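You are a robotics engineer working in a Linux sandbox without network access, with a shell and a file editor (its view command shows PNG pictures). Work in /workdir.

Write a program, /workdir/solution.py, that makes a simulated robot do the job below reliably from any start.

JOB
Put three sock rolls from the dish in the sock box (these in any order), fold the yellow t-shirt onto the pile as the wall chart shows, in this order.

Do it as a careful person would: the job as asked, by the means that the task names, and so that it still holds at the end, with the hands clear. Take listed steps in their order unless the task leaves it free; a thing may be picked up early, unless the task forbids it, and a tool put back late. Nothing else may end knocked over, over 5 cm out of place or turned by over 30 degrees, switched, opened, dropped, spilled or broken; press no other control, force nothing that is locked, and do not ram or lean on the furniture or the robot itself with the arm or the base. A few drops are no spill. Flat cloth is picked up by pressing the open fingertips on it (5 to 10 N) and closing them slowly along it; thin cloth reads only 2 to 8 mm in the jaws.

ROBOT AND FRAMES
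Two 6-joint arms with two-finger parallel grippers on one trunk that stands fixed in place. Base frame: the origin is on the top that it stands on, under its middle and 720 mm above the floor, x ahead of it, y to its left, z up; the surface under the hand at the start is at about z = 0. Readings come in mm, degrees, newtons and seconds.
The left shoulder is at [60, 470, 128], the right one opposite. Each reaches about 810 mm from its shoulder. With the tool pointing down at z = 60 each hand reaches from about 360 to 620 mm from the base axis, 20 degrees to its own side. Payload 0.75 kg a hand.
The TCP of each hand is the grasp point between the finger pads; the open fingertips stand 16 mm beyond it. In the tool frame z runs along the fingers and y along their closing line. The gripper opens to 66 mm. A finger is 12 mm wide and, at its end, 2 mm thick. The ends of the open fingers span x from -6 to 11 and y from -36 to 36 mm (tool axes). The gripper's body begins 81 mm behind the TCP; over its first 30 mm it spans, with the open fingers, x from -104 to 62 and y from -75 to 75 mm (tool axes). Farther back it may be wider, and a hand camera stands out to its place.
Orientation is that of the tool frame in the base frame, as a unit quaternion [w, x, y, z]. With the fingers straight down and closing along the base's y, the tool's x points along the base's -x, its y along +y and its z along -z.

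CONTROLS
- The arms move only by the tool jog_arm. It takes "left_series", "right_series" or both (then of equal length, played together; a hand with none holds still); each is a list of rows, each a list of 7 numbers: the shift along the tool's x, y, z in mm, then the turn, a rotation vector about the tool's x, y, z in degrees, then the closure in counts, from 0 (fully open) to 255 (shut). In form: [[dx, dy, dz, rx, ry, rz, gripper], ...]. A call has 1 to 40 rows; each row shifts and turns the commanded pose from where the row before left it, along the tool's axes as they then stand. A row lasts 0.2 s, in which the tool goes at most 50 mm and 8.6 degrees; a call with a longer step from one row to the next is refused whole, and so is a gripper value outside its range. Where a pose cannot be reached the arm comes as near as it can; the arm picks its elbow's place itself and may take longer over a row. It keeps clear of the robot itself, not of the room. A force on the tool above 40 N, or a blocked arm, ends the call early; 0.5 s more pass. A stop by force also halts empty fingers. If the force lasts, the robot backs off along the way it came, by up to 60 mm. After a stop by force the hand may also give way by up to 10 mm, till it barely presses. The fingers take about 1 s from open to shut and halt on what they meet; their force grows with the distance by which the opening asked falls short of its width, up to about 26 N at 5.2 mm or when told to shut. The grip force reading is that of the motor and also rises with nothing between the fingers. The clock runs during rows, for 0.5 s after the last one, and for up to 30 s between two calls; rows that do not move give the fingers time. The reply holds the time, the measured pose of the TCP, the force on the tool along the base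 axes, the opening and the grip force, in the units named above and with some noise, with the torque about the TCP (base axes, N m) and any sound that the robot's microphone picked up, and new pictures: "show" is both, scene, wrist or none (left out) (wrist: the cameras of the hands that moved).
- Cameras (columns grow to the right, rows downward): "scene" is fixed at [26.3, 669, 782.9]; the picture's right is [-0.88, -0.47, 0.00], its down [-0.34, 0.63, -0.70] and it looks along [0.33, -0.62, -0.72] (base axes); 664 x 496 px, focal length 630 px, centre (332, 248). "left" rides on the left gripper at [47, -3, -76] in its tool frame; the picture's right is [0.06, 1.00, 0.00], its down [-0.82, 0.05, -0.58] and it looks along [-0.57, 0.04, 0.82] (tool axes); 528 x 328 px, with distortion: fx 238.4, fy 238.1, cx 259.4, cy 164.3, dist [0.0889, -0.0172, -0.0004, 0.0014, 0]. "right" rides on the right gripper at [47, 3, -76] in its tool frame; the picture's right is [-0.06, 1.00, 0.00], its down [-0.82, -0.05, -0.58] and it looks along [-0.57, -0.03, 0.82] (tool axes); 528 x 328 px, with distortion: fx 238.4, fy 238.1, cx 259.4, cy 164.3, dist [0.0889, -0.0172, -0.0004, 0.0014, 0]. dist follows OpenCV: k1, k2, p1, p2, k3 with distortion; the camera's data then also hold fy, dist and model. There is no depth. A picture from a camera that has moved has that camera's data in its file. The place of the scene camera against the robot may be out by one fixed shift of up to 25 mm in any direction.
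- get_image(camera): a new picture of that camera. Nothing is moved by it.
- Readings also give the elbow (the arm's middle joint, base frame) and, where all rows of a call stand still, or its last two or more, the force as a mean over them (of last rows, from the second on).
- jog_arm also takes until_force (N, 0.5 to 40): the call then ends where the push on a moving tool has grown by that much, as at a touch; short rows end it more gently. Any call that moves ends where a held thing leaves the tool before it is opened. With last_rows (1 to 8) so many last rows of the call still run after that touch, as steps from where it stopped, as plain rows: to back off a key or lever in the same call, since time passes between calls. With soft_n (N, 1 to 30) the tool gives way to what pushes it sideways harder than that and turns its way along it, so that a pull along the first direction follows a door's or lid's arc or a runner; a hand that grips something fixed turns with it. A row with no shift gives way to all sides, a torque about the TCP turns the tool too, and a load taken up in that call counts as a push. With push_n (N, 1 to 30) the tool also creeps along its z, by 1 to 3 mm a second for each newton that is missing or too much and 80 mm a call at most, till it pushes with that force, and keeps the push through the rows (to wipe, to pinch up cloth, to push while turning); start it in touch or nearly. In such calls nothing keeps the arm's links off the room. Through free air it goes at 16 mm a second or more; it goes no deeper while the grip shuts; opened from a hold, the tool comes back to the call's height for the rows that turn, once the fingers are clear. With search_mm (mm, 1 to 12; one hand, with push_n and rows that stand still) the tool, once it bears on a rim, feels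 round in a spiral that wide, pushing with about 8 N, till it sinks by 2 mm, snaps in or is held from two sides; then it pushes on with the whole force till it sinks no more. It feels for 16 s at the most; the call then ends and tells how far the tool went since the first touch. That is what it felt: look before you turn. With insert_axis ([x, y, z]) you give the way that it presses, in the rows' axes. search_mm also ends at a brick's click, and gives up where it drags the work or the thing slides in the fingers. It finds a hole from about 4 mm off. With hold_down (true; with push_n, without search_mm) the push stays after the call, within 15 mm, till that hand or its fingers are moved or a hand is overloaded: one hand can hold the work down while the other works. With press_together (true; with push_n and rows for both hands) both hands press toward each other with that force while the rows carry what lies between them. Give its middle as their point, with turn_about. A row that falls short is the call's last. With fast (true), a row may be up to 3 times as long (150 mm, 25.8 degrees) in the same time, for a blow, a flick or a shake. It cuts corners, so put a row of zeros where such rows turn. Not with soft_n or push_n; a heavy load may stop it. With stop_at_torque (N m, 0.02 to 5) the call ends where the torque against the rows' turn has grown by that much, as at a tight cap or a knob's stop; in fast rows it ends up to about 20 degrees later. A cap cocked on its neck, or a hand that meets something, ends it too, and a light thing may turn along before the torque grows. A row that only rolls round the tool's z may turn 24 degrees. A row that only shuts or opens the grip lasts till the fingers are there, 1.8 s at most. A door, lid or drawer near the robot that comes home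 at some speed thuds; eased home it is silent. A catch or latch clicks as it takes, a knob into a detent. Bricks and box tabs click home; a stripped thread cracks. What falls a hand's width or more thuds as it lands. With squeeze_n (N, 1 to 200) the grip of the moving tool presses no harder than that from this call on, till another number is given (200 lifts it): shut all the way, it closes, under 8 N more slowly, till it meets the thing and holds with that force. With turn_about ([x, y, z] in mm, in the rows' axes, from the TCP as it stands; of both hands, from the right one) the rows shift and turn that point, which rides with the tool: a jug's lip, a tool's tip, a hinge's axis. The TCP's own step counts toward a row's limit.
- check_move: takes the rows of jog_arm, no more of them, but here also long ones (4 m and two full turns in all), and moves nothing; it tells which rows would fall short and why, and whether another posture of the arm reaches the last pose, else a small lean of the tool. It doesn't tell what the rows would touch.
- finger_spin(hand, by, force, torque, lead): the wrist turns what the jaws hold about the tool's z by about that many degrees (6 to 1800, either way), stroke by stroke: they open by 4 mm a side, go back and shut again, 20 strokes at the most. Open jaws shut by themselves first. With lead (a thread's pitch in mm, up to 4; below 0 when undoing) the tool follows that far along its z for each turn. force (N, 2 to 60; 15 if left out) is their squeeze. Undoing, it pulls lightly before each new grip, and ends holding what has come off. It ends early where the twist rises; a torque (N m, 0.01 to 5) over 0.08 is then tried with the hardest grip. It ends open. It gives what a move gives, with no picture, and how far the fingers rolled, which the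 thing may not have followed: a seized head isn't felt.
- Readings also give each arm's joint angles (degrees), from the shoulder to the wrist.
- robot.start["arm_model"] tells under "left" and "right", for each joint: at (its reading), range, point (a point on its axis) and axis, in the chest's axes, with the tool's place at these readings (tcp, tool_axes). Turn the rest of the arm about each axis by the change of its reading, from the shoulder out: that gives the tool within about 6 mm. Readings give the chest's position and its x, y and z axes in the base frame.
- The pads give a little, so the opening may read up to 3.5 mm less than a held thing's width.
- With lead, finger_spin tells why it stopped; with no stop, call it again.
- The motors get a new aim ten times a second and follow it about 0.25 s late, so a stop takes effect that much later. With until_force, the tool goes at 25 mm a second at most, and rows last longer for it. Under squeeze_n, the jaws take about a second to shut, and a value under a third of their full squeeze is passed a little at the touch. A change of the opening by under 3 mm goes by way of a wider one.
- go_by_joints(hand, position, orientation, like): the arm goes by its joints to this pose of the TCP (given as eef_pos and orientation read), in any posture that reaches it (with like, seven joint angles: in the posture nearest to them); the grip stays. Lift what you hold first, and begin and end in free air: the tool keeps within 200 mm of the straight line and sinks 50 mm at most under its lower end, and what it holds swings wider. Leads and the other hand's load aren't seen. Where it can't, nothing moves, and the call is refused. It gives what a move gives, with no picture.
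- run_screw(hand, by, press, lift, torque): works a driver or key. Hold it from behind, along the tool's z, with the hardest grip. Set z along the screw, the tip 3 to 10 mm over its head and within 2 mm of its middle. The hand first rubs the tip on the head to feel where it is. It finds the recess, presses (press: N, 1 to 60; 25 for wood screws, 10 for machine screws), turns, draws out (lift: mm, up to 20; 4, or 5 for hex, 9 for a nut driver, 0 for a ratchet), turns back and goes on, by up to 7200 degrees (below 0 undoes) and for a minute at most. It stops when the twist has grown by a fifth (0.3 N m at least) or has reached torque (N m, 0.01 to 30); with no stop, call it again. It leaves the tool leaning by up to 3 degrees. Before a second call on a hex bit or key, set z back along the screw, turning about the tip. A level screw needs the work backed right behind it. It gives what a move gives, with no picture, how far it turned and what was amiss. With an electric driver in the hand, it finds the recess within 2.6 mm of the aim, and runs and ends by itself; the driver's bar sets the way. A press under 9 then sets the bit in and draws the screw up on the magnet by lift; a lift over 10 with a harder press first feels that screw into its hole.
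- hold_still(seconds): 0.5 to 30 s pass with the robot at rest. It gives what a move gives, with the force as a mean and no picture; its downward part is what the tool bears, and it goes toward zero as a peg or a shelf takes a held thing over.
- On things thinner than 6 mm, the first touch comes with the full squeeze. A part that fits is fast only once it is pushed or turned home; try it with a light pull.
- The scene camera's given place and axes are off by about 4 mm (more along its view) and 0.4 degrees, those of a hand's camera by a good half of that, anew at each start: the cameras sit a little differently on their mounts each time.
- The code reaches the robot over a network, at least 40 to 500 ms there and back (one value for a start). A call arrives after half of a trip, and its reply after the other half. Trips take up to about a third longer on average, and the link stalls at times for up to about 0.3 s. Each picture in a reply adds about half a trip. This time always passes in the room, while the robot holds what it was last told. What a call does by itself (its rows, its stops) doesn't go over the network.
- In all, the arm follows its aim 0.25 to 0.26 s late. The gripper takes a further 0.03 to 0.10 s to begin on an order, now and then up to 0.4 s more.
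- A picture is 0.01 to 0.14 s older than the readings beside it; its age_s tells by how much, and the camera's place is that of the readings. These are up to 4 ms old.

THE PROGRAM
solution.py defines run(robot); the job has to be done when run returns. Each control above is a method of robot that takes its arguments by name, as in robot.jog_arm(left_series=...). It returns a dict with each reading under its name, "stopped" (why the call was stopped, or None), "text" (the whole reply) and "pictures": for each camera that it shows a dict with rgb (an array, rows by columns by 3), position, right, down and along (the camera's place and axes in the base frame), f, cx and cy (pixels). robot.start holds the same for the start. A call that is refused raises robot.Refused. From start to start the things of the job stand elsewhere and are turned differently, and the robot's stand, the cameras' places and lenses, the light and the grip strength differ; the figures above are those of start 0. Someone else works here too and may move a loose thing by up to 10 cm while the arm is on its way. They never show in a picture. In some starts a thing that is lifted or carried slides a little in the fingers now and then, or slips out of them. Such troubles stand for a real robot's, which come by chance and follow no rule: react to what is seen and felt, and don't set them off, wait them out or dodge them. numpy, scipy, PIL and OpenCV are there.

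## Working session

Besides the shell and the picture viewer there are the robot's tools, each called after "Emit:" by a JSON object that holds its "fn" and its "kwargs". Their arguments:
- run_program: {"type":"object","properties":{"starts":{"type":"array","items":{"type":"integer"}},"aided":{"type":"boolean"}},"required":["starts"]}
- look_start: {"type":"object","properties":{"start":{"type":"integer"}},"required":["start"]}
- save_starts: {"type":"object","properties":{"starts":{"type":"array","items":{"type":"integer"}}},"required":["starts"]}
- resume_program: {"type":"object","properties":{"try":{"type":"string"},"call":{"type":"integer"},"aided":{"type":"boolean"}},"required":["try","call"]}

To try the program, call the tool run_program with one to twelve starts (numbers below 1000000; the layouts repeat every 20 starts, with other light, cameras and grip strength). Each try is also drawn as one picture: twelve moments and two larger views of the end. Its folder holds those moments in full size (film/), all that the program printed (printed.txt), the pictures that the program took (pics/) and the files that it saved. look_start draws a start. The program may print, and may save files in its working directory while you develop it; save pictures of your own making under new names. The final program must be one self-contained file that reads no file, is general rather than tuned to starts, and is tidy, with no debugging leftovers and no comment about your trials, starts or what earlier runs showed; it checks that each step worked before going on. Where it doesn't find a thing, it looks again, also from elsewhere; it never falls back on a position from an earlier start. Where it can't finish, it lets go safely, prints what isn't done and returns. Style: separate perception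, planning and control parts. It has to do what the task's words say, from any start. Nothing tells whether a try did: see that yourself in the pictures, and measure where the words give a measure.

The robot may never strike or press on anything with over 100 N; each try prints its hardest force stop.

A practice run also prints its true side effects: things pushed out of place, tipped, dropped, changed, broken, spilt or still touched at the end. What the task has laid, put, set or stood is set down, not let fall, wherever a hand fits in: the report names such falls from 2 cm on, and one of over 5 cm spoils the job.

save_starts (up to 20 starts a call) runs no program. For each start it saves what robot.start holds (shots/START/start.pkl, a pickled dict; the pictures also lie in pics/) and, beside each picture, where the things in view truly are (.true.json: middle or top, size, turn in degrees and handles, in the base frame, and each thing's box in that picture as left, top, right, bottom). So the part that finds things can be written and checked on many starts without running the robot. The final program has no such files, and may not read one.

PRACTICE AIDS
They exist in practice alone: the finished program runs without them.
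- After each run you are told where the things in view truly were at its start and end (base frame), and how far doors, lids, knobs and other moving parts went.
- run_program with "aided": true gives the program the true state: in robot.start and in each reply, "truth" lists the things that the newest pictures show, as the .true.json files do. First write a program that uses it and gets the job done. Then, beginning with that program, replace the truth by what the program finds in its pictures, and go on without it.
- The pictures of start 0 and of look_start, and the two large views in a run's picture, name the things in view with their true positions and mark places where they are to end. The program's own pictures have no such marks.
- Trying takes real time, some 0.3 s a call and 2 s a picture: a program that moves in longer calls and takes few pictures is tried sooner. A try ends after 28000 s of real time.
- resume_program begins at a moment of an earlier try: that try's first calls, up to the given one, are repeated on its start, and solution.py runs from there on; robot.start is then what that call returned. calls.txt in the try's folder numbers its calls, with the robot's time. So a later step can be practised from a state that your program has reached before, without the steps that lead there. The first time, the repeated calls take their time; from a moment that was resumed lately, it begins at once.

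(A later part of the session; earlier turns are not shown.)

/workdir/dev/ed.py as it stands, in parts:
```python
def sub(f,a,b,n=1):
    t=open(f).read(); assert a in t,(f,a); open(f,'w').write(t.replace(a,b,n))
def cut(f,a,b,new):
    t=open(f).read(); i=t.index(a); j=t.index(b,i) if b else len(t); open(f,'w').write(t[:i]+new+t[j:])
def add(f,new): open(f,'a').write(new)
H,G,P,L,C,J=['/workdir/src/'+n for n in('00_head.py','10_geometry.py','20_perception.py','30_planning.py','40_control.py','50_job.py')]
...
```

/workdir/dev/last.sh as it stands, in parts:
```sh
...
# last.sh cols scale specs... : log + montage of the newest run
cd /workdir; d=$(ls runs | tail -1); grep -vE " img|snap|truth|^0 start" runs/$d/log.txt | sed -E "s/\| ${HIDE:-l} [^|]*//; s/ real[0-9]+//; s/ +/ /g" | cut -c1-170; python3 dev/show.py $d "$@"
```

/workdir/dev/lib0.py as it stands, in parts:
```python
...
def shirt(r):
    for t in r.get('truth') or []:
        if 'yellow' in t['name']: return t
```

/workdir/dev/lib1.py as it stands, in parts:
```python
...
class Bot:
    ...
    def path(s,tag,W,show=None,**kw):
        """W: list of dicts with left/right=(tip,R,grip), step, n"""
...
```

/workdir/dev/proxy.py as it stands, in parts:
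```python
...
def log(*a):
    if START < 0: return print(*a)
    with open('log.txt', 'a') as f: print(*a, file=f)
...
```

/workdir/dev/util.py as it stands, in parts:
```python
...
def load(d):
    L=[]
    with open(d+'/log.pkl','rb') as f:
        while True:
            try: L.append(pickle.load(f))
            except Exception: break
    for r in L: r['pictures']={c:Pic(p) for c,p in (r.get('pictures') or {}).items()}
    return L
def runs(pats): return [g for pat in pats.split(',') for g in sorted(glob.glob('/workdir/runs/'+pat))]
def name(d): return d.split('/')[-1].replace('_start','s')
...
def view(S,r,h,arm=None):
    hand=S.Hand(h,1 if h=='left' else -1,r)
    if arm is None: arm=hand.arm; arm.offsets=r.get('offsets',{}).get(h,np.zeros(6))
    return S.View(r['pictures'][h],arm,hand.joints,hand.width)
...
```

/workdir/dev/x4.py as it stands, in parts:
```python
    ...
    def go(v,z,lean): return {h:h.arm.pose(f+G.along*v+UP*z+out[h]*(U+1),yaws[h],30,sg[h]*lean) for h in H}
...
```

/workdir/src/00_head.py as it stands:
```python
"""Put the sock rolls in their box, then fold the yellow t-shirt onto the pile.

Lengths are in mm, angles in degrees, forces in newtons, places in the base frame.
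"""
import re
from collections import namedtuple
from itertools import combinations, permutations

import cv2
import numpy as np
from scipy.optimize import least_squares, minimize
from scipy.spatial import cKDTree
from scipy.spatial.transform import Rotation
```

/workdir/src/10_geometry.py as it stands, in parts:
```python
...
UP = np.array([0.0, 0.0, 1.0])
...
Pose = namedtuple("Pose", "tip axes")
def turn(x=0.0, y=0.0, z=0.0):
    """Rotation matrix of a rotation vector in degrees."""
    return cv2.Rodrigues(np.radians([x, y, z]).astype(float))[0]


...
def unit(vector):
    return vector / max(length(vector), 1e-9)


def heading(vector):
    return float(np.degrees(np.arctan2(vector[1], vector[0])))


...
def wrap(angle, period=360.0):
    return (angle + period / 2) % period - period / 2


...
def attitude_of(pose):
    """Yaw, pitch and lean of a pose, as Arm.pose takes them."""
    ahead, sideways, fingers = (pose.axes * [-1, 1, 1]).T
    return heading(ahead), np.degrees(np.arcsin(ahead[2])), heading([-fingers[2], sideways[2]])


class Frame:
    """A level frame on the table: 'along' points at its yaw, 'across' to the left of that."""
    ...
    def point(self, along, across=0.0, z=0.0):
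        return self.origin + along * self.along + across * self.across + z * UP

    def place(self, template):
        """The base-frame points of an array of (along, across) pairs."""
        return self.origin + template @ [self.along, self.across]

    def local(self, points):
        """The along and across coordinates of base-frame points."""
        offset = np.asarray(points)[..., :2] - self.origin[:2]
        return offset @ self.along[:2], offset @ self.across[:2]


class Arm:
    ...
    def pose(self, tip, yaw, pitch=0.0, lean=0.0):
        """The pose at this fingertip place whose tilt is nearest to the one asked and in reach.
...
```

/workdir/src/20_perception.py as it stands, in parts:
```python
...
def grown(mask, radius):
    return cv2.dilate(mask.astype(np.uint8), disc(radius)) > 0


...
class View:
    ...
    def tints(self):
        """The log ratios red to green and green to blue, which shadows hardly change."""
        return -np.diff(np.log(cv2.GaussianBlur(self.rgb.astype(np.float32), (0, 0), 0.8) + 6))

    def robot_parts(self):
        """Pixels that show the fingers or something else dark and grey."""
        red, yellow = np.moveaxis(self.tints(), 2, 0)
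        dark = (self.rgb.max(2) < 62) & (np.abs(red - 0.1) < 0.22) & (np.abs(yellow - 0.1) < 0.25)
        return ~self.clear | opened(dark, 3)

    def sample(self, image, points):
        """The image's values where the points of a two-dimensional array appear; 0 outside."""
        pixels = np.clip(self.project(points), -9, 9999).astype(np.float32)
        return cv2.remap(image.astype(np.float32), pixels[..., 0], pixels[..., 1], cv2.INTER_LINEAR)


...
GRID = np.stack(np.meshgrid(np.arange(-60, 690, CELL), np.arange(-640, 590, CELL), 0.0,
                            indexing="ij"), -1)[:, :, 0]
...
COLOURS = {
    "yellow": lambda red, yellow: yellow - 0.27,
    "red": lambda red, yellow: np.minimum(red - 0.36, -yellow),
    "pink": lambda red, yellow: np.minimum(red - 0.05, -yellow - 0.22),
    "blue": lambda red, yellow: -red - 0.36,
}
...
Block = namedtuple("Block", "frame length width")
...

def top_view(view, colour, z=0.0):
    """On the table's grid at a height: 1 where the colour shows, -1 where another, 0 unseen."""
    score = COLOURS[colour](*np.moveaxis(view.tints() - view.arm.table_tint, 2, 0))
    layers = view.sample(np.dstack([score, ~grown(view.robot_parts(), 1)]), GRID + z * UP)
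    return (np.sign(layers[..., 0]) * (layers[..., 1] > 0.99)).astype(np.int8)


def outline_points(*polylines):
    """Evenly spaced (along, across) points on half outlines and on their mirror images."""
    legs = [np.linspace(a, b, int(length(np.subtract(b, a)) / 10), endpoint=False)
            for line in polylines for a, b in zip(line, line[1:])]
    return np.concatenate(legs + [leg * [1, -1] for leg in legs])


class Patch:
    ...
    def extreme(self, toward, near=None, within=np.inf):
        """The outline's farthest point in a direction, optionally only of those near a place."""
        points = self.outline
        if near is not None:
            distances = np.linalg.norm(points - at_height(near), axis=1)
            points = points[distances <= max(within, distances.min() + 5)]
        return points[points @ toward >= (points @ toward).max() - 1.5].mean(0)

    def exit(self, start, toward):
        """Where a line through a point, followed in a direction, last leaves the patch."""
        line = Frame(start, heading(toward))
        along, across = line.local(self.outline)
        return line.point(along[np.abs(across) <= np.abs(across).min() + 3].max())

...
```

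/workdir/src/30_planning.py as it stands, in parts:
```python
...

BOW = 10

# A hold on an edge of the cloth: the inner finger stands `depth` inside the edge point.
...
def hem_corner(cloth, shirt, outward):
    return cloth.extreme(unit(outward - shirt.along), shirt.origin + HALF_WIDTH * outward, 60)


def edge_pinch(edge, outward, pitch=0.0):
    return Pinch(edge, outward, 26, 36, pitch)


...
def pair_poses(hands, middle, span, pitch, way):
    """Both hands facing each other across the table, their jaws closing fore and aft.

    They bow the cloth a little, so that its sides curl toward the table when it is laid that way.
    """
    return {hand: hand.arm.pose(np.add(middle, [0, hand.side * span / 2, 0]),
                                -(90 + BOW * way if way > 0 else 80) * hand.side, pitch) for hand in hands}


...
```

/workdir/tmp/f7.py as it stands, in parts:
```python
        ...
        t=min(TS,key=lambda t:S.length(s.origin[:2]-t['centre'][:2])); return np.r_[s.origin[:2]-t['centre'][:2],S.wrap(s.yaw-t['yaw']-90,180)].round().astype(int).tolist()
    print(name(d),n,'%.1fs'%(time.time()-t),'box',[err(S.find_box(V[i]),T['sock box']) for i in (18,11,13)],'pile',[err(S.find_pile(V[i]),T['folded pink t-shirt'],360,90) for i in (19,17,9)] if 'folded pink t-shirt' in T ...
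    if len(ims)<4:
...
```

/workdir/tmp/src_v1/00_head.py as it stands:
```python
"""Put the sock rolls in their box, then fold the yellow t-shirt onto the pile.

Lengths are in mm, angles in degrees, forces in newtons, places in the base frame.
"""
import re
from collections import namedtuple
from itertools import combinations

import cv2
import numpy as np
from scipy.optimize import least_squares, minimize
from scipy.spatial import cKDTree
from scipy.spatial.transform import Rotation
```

View /workdir/tmp/m.png

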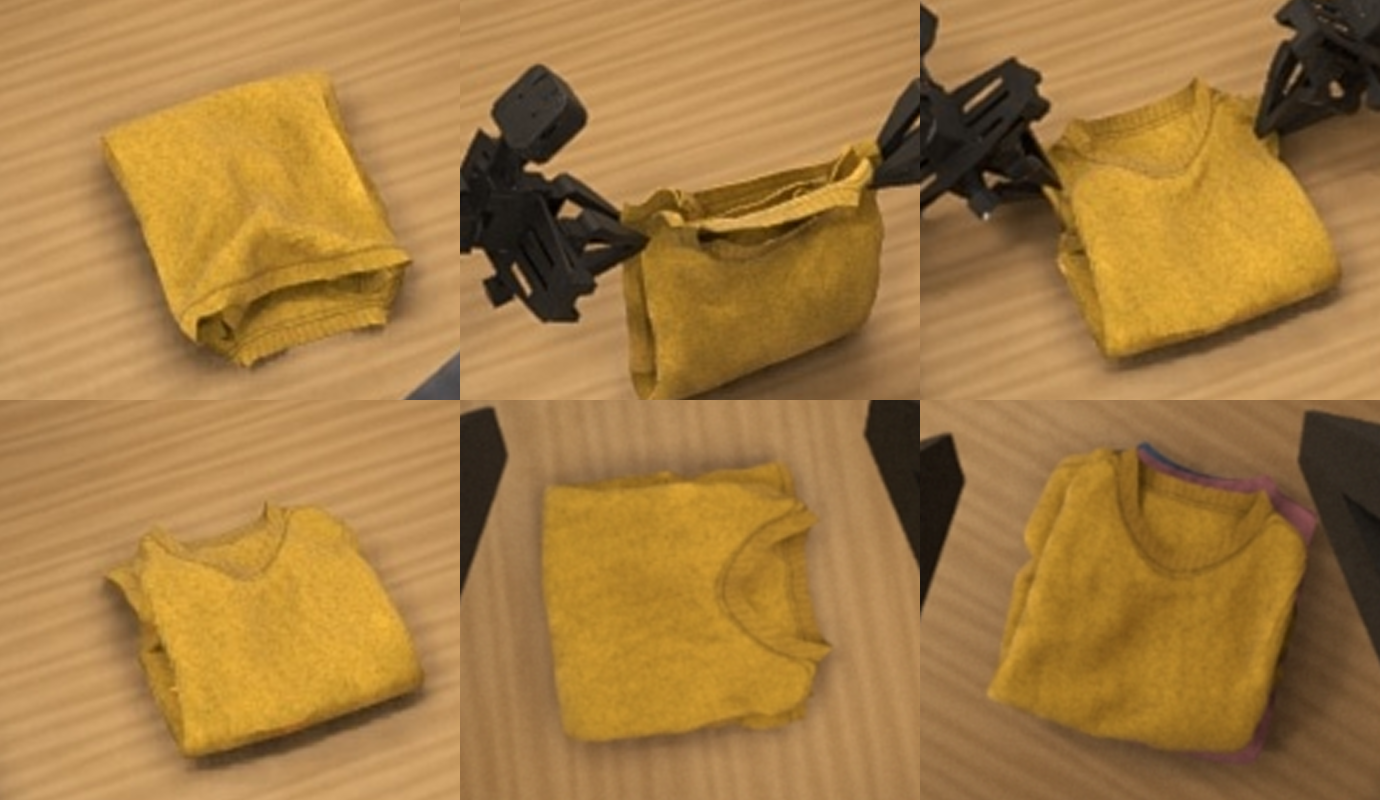

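```bash
cd /workdir && python3 - <<'E'
import sys; sys.path.insert(0,'dev')
from util import *
for d in runs('012*,010*'):
    L=load(d); last={}; out=[]
    for r in L:
        for t in r.get('truth') or []:
            if 'folded' in t['name']:
                v=(*t['centre'][:2],t['yaw'])
                if t['name'] in last and v!=last[t['name']]: out.append((r['n'],r['tag'][-12:],t['name'][7:11],np.subtract(v,last[t['name']]).tolist()))
                last[t['name']]=v
    if any('drag' in r['tag'] for r in L): print(name(d),last.get('folded pink t-shirt'),out)
E
sed -n '/^226 /,/^238 /p' runs/012_start61/log.txt | grep -vE "img|snap" | sed -E 's/\| l [^|]*//;s/ real[0-9]+//; s/ +/ /g' | cut -c1-170; sed -n '/^118 /,/^124 /p' runs/012_start63/log.txt | sed -E 's/ real[0-9]+//; s/ +/ /g' | cut -c1-170; python3 dev/show.py '012_start63' 3 .8 'left:^124 ' 'right:^125 ' 'scene:^126 '; cp tmp/m.png tmp/m2.png; python3 dev/show.py '012_start5[3579]' 4 .66 'crop:snap hem:-1:' 'crop:^16[234] snap look'
```

```text
012s52 (369.0, -440.0, -107.0) [(206, 'fold.drag', 'pink', [0.0, -1.0, 0.0])]
012s53 (432.0, -445.0, -89.0) []
012s56 (390.0, -454.0, -79.0) [(207, 'fold.drag', 'pink', [2.0, -9.0, 1.0]), (207, 'fold.drag', 'blue', [1.0, -2.0, 0.0]), (210, 'fold.drag', 'pink', [1.0, -2.0, 0.0])]
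012s59 (406.0, -439.0, -71.0) [(201, 'fold.drag', 'pink', [1.0, 0.0, 0.0])]
012s60 (378.0, -482.0, -99.0) [(216, 'fold.drag', 'pink', [0.0, -1.0, 0.0]), (220, 'fold.drag', 'pink', [-3.0, -14.0, 3.0]), (220, 'fold.drag', 'blue', [0.0, -4.0, 1.0]), (221, 'old.drag img', 'pink', [0.0, -1.0, 0.0]), (221, 'old.drag img', 'blue', [0.0, -1.0, 0.0]), (222, 'snap drag', 'pink', [0.0, -1.0, 0.0]), (223, 'fold.drag', 'pink', [-1.0, -5.0, 0.0])]
012s61 (404.0, -459.0, -69.0) [(228, 'fold.drag', 'pink', [3.0, -9.0, 2.0]), (228, 'fold.drag', 'blue', [1.0, -2.0, 1.0]), (229, 'fold.drag', 'pink', [0.0, -1.0, 0.0]), (232, 'fold.drag', 'pink', [2.0, -4.0, 1.0])]
010s40 (378.0, -491.0, -101.0) [(115, 'drag', 'pink', [0.0, -1.0, 0.0]), (118, 'drag', 'pink', [-4.0, -30.0, 1.0]), (118, 'drag', 'blue', [0.0, -6.0, 1.0])]
226 drag.scoop r8 t412.8 | r [350 -95 5] e[0 1 3] F[-3 -3 5] w7.1
228 fold.drag r23 t418.3 | r [ 400 -464 107] e[-4 1 0] F[-7 3 -1] w6.5
229 fold.drag r15 t421.9 | r [ 401 -465 107] e[-3 0 0] F[-4 2 0] w6.5
 truth [[458, -330, 35], [465, -437, 73], [341, -379, 65], [322, -360, 33], [463, -384, 52]] top 127.0 c [365.0, -400.0, 61.0]
232 fold.drag r3 t423.3 | r [ 415 -504 87] e[-2 2 3] F[ 7 -1 -1] w6.5
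 truth [[470, -354, 42], [482, -472, 61], [357, -416, 68], [335, -386, 56], [480, -415, 47]] top 109.0 c [378.0, -432.0, 62.0]
235 fold.drag r2 t424.6 | r [ 419 -516 71] e[-1 2 3] F[ 6 -1 0] w6.5
 truth [[475, -363, 43], [487, -480, 51], [361, -427, 67], [340, -395, 59], [485, -422, 43]] top 94.0 c [382.0, -441.0, 59.0]
238 drag.release r7 t426.9 | r [ 420 -531 139] e[-5 0 1] F[-1 0 -5] w27.5
118 take.pinch r9 t212.5 | l [146 107 5] e[-2 -3 9] F[-4 5 16] w4.2 | r [ 151 -147 4] e[1 3 8] F[-5 -7 21] w5.1
119 lay_by_hem.take r1 t213.9 | l [148 112 10] e[ 0 2 -4] F[ 0 1 -5] w3.8 | r [ 153 -152 12] e[ 3 -2 -2] F[ 0 0 -6] w2.6
120 lay_by_hem.hang_and_lay r14 t217.6 | l [275 109 489] e[-5 -4 -1] F[ -6 2 -10] w3.8 | r [ 281 -160 487] e[ 1 -2 -3] F[-7 -2 -8] w2.6
121 lay_by_hem.hang_and_lay r22 t222.8 | l [549 113 15] e[-3 0 1] F[-12 6 -1] w3.8 | r [ 549 -161 15] e[-3 -2 1] F[-12 -4 -1] w2.6
122 hang_and_lay.let_go r7 t225.0 | l [571 116 83] e[-3 3 -1] F[-2 0 -3] w21.8 | r [ 576 -163 84] e[ 2 -4 0] F[-3 0 -4] w21.8
123 spread.look r29 t231.6 | l [203 227 624] e[-3 1 4] F[ 0 -2 -2] w65.9 | r [ 203 -225 622] e[-4 1 2] F[ 0 0 -4] w63.7
124 spread.look img 
3
8
```

View /workdir/tmp/m2.png

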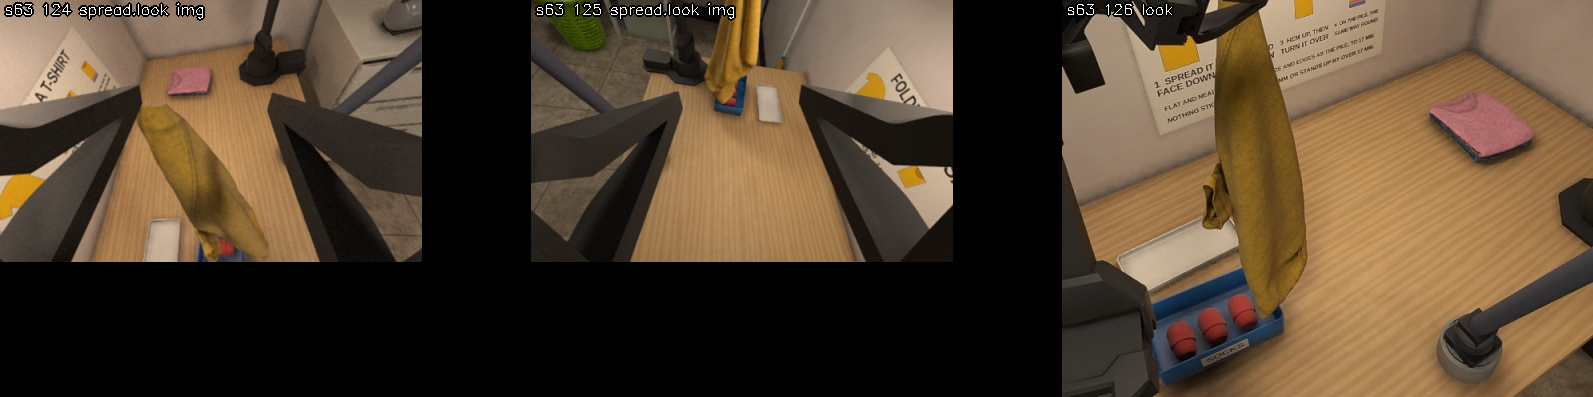

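View /workdir/tmp/m.png

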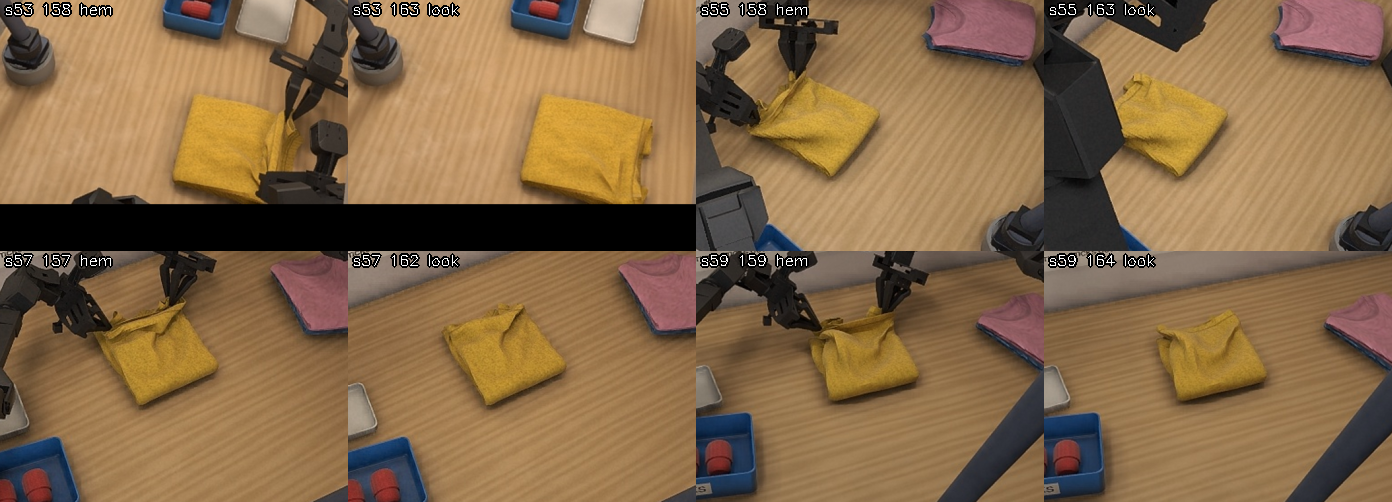

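```bash
cd /workdir && for s in 54 62 55 56 60; do echo s$s; grep -E "scoop( |\.)" runs/012_start$s/log.txt | grep -v -E "img|approach" | sed -E 's/ real[0-9]+//; s/ +/ /g; s/the force on the tool passed its lim//' | cut -c1-190 | tail -6; done; grep -E "spin|end_over|hem_up.take" runs/012_start5[79]/log.txt | grep -v img | sed -E 's/.*log.txt://; s/ real[0-9]+//; s/ +/ /g' | cut -c1-160; grep "^pinch" runs/012_start5[79]/log.txt | tail -2;  grep -B3 TROUBLE runs/012_start60/log.txt | cut -c1-230
```

```text
s54
149 hem_up.scoop r4 t261.8 | l [132 46 20] e[ 1 1 -1] F[ 0 -2 3] w31.0 | r [ 153 -131 19] e[ 5 -2 -2] F[1 0 3] w30.6
150 hem_up.scoop r4 t263.3 stopped in row 4 (right hand): it | l [135 39 9] e[5 3 2] F[ 1 -1 1] w31.0 | r [ 147 -122 10] e[ 4 -2 2] F[0 4 2] w33.5
s62
155 hem_up.scoop r4 t301.1 | l [136 52 19] e[ 0 3 -2] F[0 0 3] w30.7 | r [ 150 -113 18] e[ 1 -2 -3] F[1 2 2] w29.5
156 hem_up.scoop r4 t302.6 | l [138 44 9] e[2 5 1] F[-2 16 12] w31.4 | r [ 148 -106 9] e[ 1 -4 0] F[ -3 -20 15] w30.5
157 hem_up.scoop r8 t304.9 | l [136 40 3] e[1 1 0] F[-1 5 2] w2.5 | r [ 150 -101 4] e[ 3 1 -1] F[ 0 -2 3] w2.2
181 turn_over.scoop r4 t359.9 | l [222 40 23] e[ 2 1 -1] F[ 1 -2 3] w40.5 | r [ 206 -150 20] e[ 0 -2 -4] F[1 1 3] w40.0
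182 turn_over.scoop r4 t361.6 stopped in row 4 (right hand): it | l [220 34 12] e[2 4 2] F[0 0 0] w38.8 | r [ 206 -145 11] e[-1 -5 -1] F[ 0 -4 7] w40.5
s55
176 turn_over.scoop r4 t378.4 | l [239 30 29] e[1 1 3] F[1 0 2] w50.8 | r [ 208 -128 22] e[ 2 -4 -3] F[1 1 3] w50.4
177 turn_over.scoop r4 t380.3 | l [238 23 13] e[1 1 5] F[-5 11 8] w51.1 | r [ 208 -117 12] e[ 2 -3 -2] F[ -5 -10 8] w50.6
178 turn_over.scoop r8 t382.8 | l [238 20 8] e[ 0 -7 10] F[ 0 -4 6] w8.6 | r [ 209 -115 7] e[5 3 2] F[ 0 -2 5] w4.0
s56
182 turn_over.scoop r4 t407.7 | l [220 29 24] e[ 5 2 -1] F[ 1 -1 2] w49.6 | r [ 211 -151 25] e[ 1 -5 -1] F[1 1 4] w49.6
183 turn_over.scoop r4 t409.5 | l [217 21 14] e[6 2 2] F[-3 12 10] w50.0 | r [ 211 -140 15] e[ 3 -6 3] F[ -6 -19 20] w50.3
184 turn_over.scoop r8 t412.0 | l [216 17 9] e[ 5 -7 6] F[ 1 -3 5] w6.1 | r [ 213 -134 8] e[5 5 5] F[1 2 6] w7.5
199 drag.scoop r4 t441.7 | l [205 224 623] e[-1 -2 3] F[ 2 -1 3] w66.0 | r [ 323 -174 26] e[ 2 -2 0] F[2 0 3] w49.8
200 drag.scoop r4 t443.5 | l [205 224 623] e[-2 -2 3] F[ 1 -1 3] w66.0 | r [ 321 -165 14] e[ 3 -2 4] F[-2 -5 14] w49.1
201 drag.scoop r8 t446.0 | l [205 224 623] e[-2 -1 2] F[ 1 -1 3] w66.0 | r [ 320 -164 5] e[1 0 3] F[0 0 6] w2.2
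s60
195 turn_over.scoop r4 t423.0 | l [201 8 27] e[-1 0 4] F[ 0 -1 3] w40.0 | r [ 192 -148 24] e[-2 2 1] F[ 1 -1 3] w40.3
196 turn_over.scoop r4 t424.8 | l [202 0 12] e[ 0 -2 7] F[-2 6 5] w39.7 | r [ 193 -144 12] e[-4 1 4] F[ -5 -19 21] w41.5
197 turn_over.scoop r8 t427.3 | l [203 -2 8] e[ 0 -8 10] F[ 0 -4 4] w8.1 | r [ 195 -142 7] e[-2 9 6] F[1 3 8] w7.0
212 drag.scoop r4 t455.7 | l [206 236 621] e[ 0 10 1] F[ 2 -1 1] w66.1 | r [ 413 -176 23] e[-3 3 -1] F[2 0 4] w40.3
213 drag.scoop r3 t457.1 | l [206 236 622] e[-1 11 1] F[ 1 -1 1] w66.1 | r [ 415 -173 11] e[-6 2 2] F[-12 -10 12] w40.6
214 drag.scoop r8 t459.5 | l [205 236 622] e[-1 11 1] F[ 2 -1 1] w66.1 | r [ 419 -171 5] e[-2 5 2] F[-2 -1 5] w7.0
153 hem_up.take r1 t280.3 | l [139 1 11] e[-2 0 -3] F[-2 0 -2] w4.2 | r [ 145 -116 10] e[-1 -1 -4] F[-1 0 -3] w3.1
154 hem_up.end_over r12 t283.5 | l [384 0 178] e[-1 2 -2] F[-7 8 -3] w3.9 | r [ 379 -131 179] e[-1 -3 -1] F[-4 -3 -2] w3.1
156 hem_up.end_over r8 t286.2 | l [510 -4 47] e[1 2 3] F[-11 7 1] w3.9 | r [ 504 -134 44] e[-1 -1 0] F[-10 -4 0] w3.1
158 end_over.release r9 t288.9 | l [544 -6 115] e[1 1 1] F[14 -8 -1] w29.7 | r [ 539 -135 115] e[ 1 -2 1] F[-2 0 -3] w30.2
163 spin.approach r23 t300.9 | l [204 227 622] e[-3 2 2] F[2 1 1] w66.1 | r [448 -70 70] e[-1 -3 -5] F[ -8 -10 -2] w66.1
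164 fold.spin r8 t303.1 | l [203 227 623] e[-3 2 2] F[2 0 0] w66.1 | r [453 -64 11] e[ 4 3 10] F[ 3 3 12] w65.8
165 fold.spin r12 t306.2 | l [203 228 623] e[-4 2 2] F[1 0 0] w66.1 | r [366 -70 14] e[ 6 3 13] F[6 7 6] w65.8
166 fold.spin r12 t309.2 | l [202 228 623] e[-5 2 3] F[1 0 2] w66.1 | r [279 -78 12] e[ 9 2 11] F[5 5 6] w66.1
167 fold.spin r4 t310.7 | l [202 228 623] e[-5 2 3] F[1 0 2] w66.1 | r [274 -83 78] e[ 4 -3 -2] F[ 0 0 -4] w66.1
168 spin.look r40 t319.3 | l [201 228 624] e[-6 2 3] F[ 2 -1 2] w66.1 | r [ 242 -203 577] e[-3 2 0] F[-1 0 -6] w66.1
169 spin.look r6 t321.1 | l [201 228 624] e[-6 2 3] F[1 0 1] w66.1 | r [ 202 -224 621] e[-4 2 1] F[ 3 2 10] w66.1
155 hem_up.take r1 t311.5 | l [139 -13 11] e[-2 3 -3] F[ 0 1 -4] w3.4 | r [ 149 -134 10] e[ 2 -2 -4] F[ 0 1 -5] w3.5
156 hem_up.end_over r12 t314.8 | l [383 -8 184] e[-4 2 0] F[-7 8 -3] w3.4 | r [ 386 -138 185] e[ 0 -2 1] F[-6 -3 -2] w3.5
158 hem_up.end_over r8 t317.7 | l [512 -9 46] e[-2 1 2] F[-11 8 1] w3.4 | r [ 514 -138 45] e[ 0 -1 1] F[-13 -6 -1] w3.5
160 end_over.release r9 t320.6 | l [547 -10 112] e[-1 1 -2] F[ 0 -1 -4] w29.8 | r [ 550 -141 111] e[ 2 -4 -3] F[ 1 1 -4] w29.8
165 spin.approach r23 t333.4 | l [203 227 621] e[-4 1 1] F[3 0 3] w65.8 | r [461 -71 74] e[ 1 1 -1] F[-10 -11 -1] w64.2
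166 fold.spin r8 t335.8 | l [203 227 621] e[-4 1 1] F[2 0 3] w65.8 | r [463 -71 10] e[3 1 9] F[ 3 3 11] w63.8
167 fold.spin r12 t339.1 | l [202 227 621] e[-5 2 1] F[2 0 3] w65.8 | r [371 -85 12] e[ 6 1 11] F[6 7 6] w63.7
168 fold.spin r12 t342.3 | l [201 228 622] e[-5 2 1] F[ 2 -1 3] w65.8 | r [277 -99 11] e[ 7 1 10] F[6 7 6] w64.0
169 fold.spin r4 t343.9 | l [201 227 622] e[-5 2 2] F[ 2 -1 2] w65.8 | r [ 271 -102 77] e[ 1 -2 -3] F[ 0 -1 -4] w64.2
170 spin.look r40 t352.6 | l [200 228 622] e[-7 2 2] F[1 0 3] w65.8 | r [ 238 -206 585] e[ 0 4 -1] F[-1 1 -4] w64.2
171 spin.look r5 t354.4 | l [200 228 622] e[-7 2 2] F[2 0 2] w65.8 | r [ 206 -222 620] e[ 0 4 -1] F[ 0 2 -5] w64.2
181 turn_over.end_over r15 t374.1 | l [233 -4 186] e[-3 0 0] F[ 4 -8 1] w4.5 | r [ 184 -153 184] e[-2 -2 -2] F[3 6 3] w6.1
183 turn_over.end_over r11 t377.6 | l [425 -69 41] e[0 0 7] F[-4 1 2] w4.5 | r [ 374 -219 38] e[ 0 -2 4] F[1 1 4] w5.9
185 end_over.release r9 t380.6 | l [458 -78 102] e[ 1 2 -2] F[ 4 -3 -3] w29.9 | r [ 404 -230 104] e[-1 -2 0] F[ 0 0 -3] w29.4
runs/012_start59/log.txt:pinch left moved [-1.2  0.4  0. ] [206.7  -5.9   0. ] [-109.2   30.     0. ]
runs/012_start59/log.txt:pinch right moved [-2.4  0.8  0. ] [ 181.  -136.8    0. ] [70.8 23.   0. ]
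pinch right moved [-0.  4.  0.] [ 122. -192.    0.] [89.3 15.   0. ]
116 take.pinch r8 t233.8 real489  | l [132  69   2] e[ 0 -3  6] F[ 0  1 14] w35.4 | r [ 136 -185    4] e[5 4 8] F[ 0 -5 28] w35.7
117 take.pinch r9 t234.9 real495 stopped in row 2 (right hand): the force on the tool passed its limit  | l [135  69   3] e[-11  -3   7] F[1 1 6] w26.1 | r [ 137 -185    4] e[-8  5  8] F[ 2 -2  5] w25.8
TROUBLE stopped in row 2 (right hand): the force on the tool passed its limit at 43 N (the readings are from after the stop); the commanded pose is now the measured one
```

```bash
cd /workdir && cat dev/ed.py && cp -r src tmp/src_v2 && python3 - <<'E'
import sys; sys.path.insert(0,'dev')
from ed import *
add(P,'''

def edge_distance(view, start, outward):
    """How far from a point the cloth ends in a direction, seen from close by; None if hidden."""
    spots = np.stack(np.meshgrid(np.arange(45.0, 140), np.arange(-30.0, 31, 5)), -1)
    seen = colour_at(view, "yellow", Frame(start, heading(outward)).place(spots) + 11 * UP)
    ends = [spots[0, k, 0] for line in seen for k in np.flatnonzero(np.diff(line) == -2)[-1:]]
    return float(np.median(ends)) if len(ends) > 3 else None


def find_oblong(cloth, yaw):
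    """The rectangle of folded cloth, pointing roughly at a yaw, and how far the outline strays."""
    def strays(x):
        along, across = Frame(x, x[2]).local(cloth.outline)
        return np.maximum(np.abs(along) - x[3], np.abs(across) - x[4])

    reaches = np.percentile(np.abs(Frame(cloth.centre, yaw).local(cloth.outline)), 80, axis=1)
    x = least_squares(strays, [*cloth.centre[:2], yaw, *reaches], loss="cauchy", f_scale=3).x
    frame = Frame(x, x[2])
    collar = np.percentile(frame.local(cloth.outline)[0], 98)
    log("OBLONG", frame.point((collar - x[3]) / 2)[:2], np.array([frame.yaw, collar + x[3], 2 * x[4], strays(x).max(), strays(x).min()]))  #DEV
    return Block(Frame(frame.point((collar - x[3]) / 2), x[2]), collar + x[3], 2 * x[4]), strays(x).max()


def long_axis(cloth, yaw):
    """The heading of the cloth's longer side that is nearer to a yaw."""
    _, (first, second), angle = cv2.minAreaRect(cloth.outline[:, :2].astype(np.float32))
    return yaw + wrap(angle + 90 * (second > first) - yaw, 180)
''')
cut(P,'def top_view(','def outline_points','''def colour_at(view, colour, points):
    """For a two-dimensional array of points: 1 where the colour shows, -1 where another, 0 unseen."""
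    score = COLOURS[colour](*np.moveaxis(view.tints() - view.arm.table_tint, 2, 0))
    layers = view.sample(np.dstack([score, ~grown(view.robot_parts(), 1)]), points)
    return (np.sign(layers[..., 0]) * (layers[..., 1] > 0.99)).astype(np.int8)


def top_view(view, colour, z=0.0):
    """Where the colour shows on the table's grid, raised to a height."""
    return colour_at(view, colour, GRID + z * UP)


''')
E
grep -n "def outline_points" -B6 -A3 src/20_perception.py
```

```text
def sub(f,a,b,n=1):
    t=open(f).read(); assert a in t,(f,a); open(f,'w').write(t.replace(a,b,n))
def cut(f,a,b,new):
    t=open(f).read(); i=t.index(a); j=t.index(b,i) if b else len(t); open(f,'w').write(t[:i]+new+t[j:])
def add(f,new): open(f,'a').write(new)
H,G,P,L,C,J=['/workdir/src/'+n for n in('00_head.py','10_geometry.py','20_perception.py','30_planning.py','40_control.py','50_job.py')]
X='/workdir/dev/x3.py'
169-
170-def top_view(view, colour, z=0.0):
171-    """Where the colour shows on the table's grid, raised to a height."""
172-    return colour_at(view, colour, GRID + z * UP)
173-
174-
175:def outline_points(*polylines):
176-    """Evenly spaced (along, across) points on half outlines and on their mirror images."""
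177-    legs = [np.linspace(a, b, int(length(np.subtract(b, a)) / 10), endpoint=False)
178-            for line in polylines for a, b in zip(line, line[1:])]
```

```bash
cd /workdir && python3 - <<'E'
import sys; sys.path.insert(0,'dev')
from ed import *
sub(L,'BOW = 10\n','''BOW = {1: 4.0, 0: -10.0, -1: -10.0}  # how far the hands yaw to bow hanging cloth, by its laying way

# The folds: half widths at the chest and at the hem, and where along the shirt the hem comes to lie.
CHEST_FOLD, HEM_FOLD, HEM_PLACE = 90.0, 87.0, 375.0
RIGHT_LIMIT = -638.0  # the y that no part of the right hand may pass
''')
sub(L,"-(90 + BOW * way if way > 0 else 80) * hand.side, pitch) for hand in hands}","-(90 + BOW[way]) * hand.side, pitch) for hand in hands}")
add(L,'''

def sleeve_pinch(cloth, shirt, outward):
    tip = cloth.extreme(unit(outward + 0.25 * shirt.along), shirt.point(320) + 200 * outward, 90)
    return edge_pinch(tip - 6 * shirt.along, outward)


def flank_pinch(cloth, shirt, outward):
    inside = hem_corner(cloth, shirt, outward) + 20 * shirt.along - 30 * outward
    return edge_pinch(cloth.exit(inside, outward), outward)


def side_pose(arm, tip, inward, tilt, camera, roll=0.0):
    """A pose for holding the side of folded cloth, one finger above it and one below.

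    The fingers are tilted inward, the camera faces a level direction, and then the hand is rolled.
    """
    fingers = turn(*tilt * np.cross(inward, UP)) @ -UP
    above = turn(*tilt * np.cross(inward, UP)) @ inward
    x = np.cos(np.radians(roll)) * camera - np.sin(np.radians(roll)) * above
    return arm.pose(tip, *attitude_of(Pose(tip, np.c_[x, np.cross(fingers, x), fingers])))


def turning_path(hinge, landing, radius):
    """The (frame, along, z, tilt, roll) of hands that stand folded cloth up on its fold and lay it over.

    Both frames lie at the fold, before and after, and point the way that the hands go.
    """
    def cos(angle):
        return np.cos(np.radians(angle))

    path = [(hinge, -radius * cos(t), 10 + radius * cos(90 - t), 60, t) for t in (22, 45, 68, 90)]
    path.append((landing, 25, radius + 12, 60, 100))
    path += [(landing, 25 - (radius - 15) * cos(t), 20 + (radius - 10) * cos(90 - t), 60, t + 8)
             for t in (112, 135, 158)]
    return path + [(landing, radius + 6, 48, 55, 170), (landing, radius, 22, 45, 175)]


def tilt_within_limit(tip, tilt):
    """The tilt, up to the one wished, at which the right hand stays inside the side limit."""
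    angles = np.radians(np.arange(tilt + 1))
    sticks_out = np.maximum(216 * np.sin(angles) + 42, 115 * np.sin(angles) + 78 * np.cos(angles))
    return np.degrees(angles[tip[1] - sticks_out > RIGHT_LIMIT].max(initial=0))


def dragging_path():
    """The (way still to go, z, tilt) of the hand that draws folded cloth up onto the pile."""
    return [(235, 50, 45), (185, 95, 45), (125, P["high"], 45), (55, P["high"] - 10, 40), (12, 84, 20), (0, 68, 10)]
''')
E
python3 - <<'E'
import numpy as np
R=166; print([(round(-25-(R+35)*np.cos(np.radians(t))),round(20+(R-10)*np.sin(np.radians(t)))) for t in(90,112,135,158)])
E
```

```text
[(-25, 176), (50, 165), (117, 130), (161, 78)]
```

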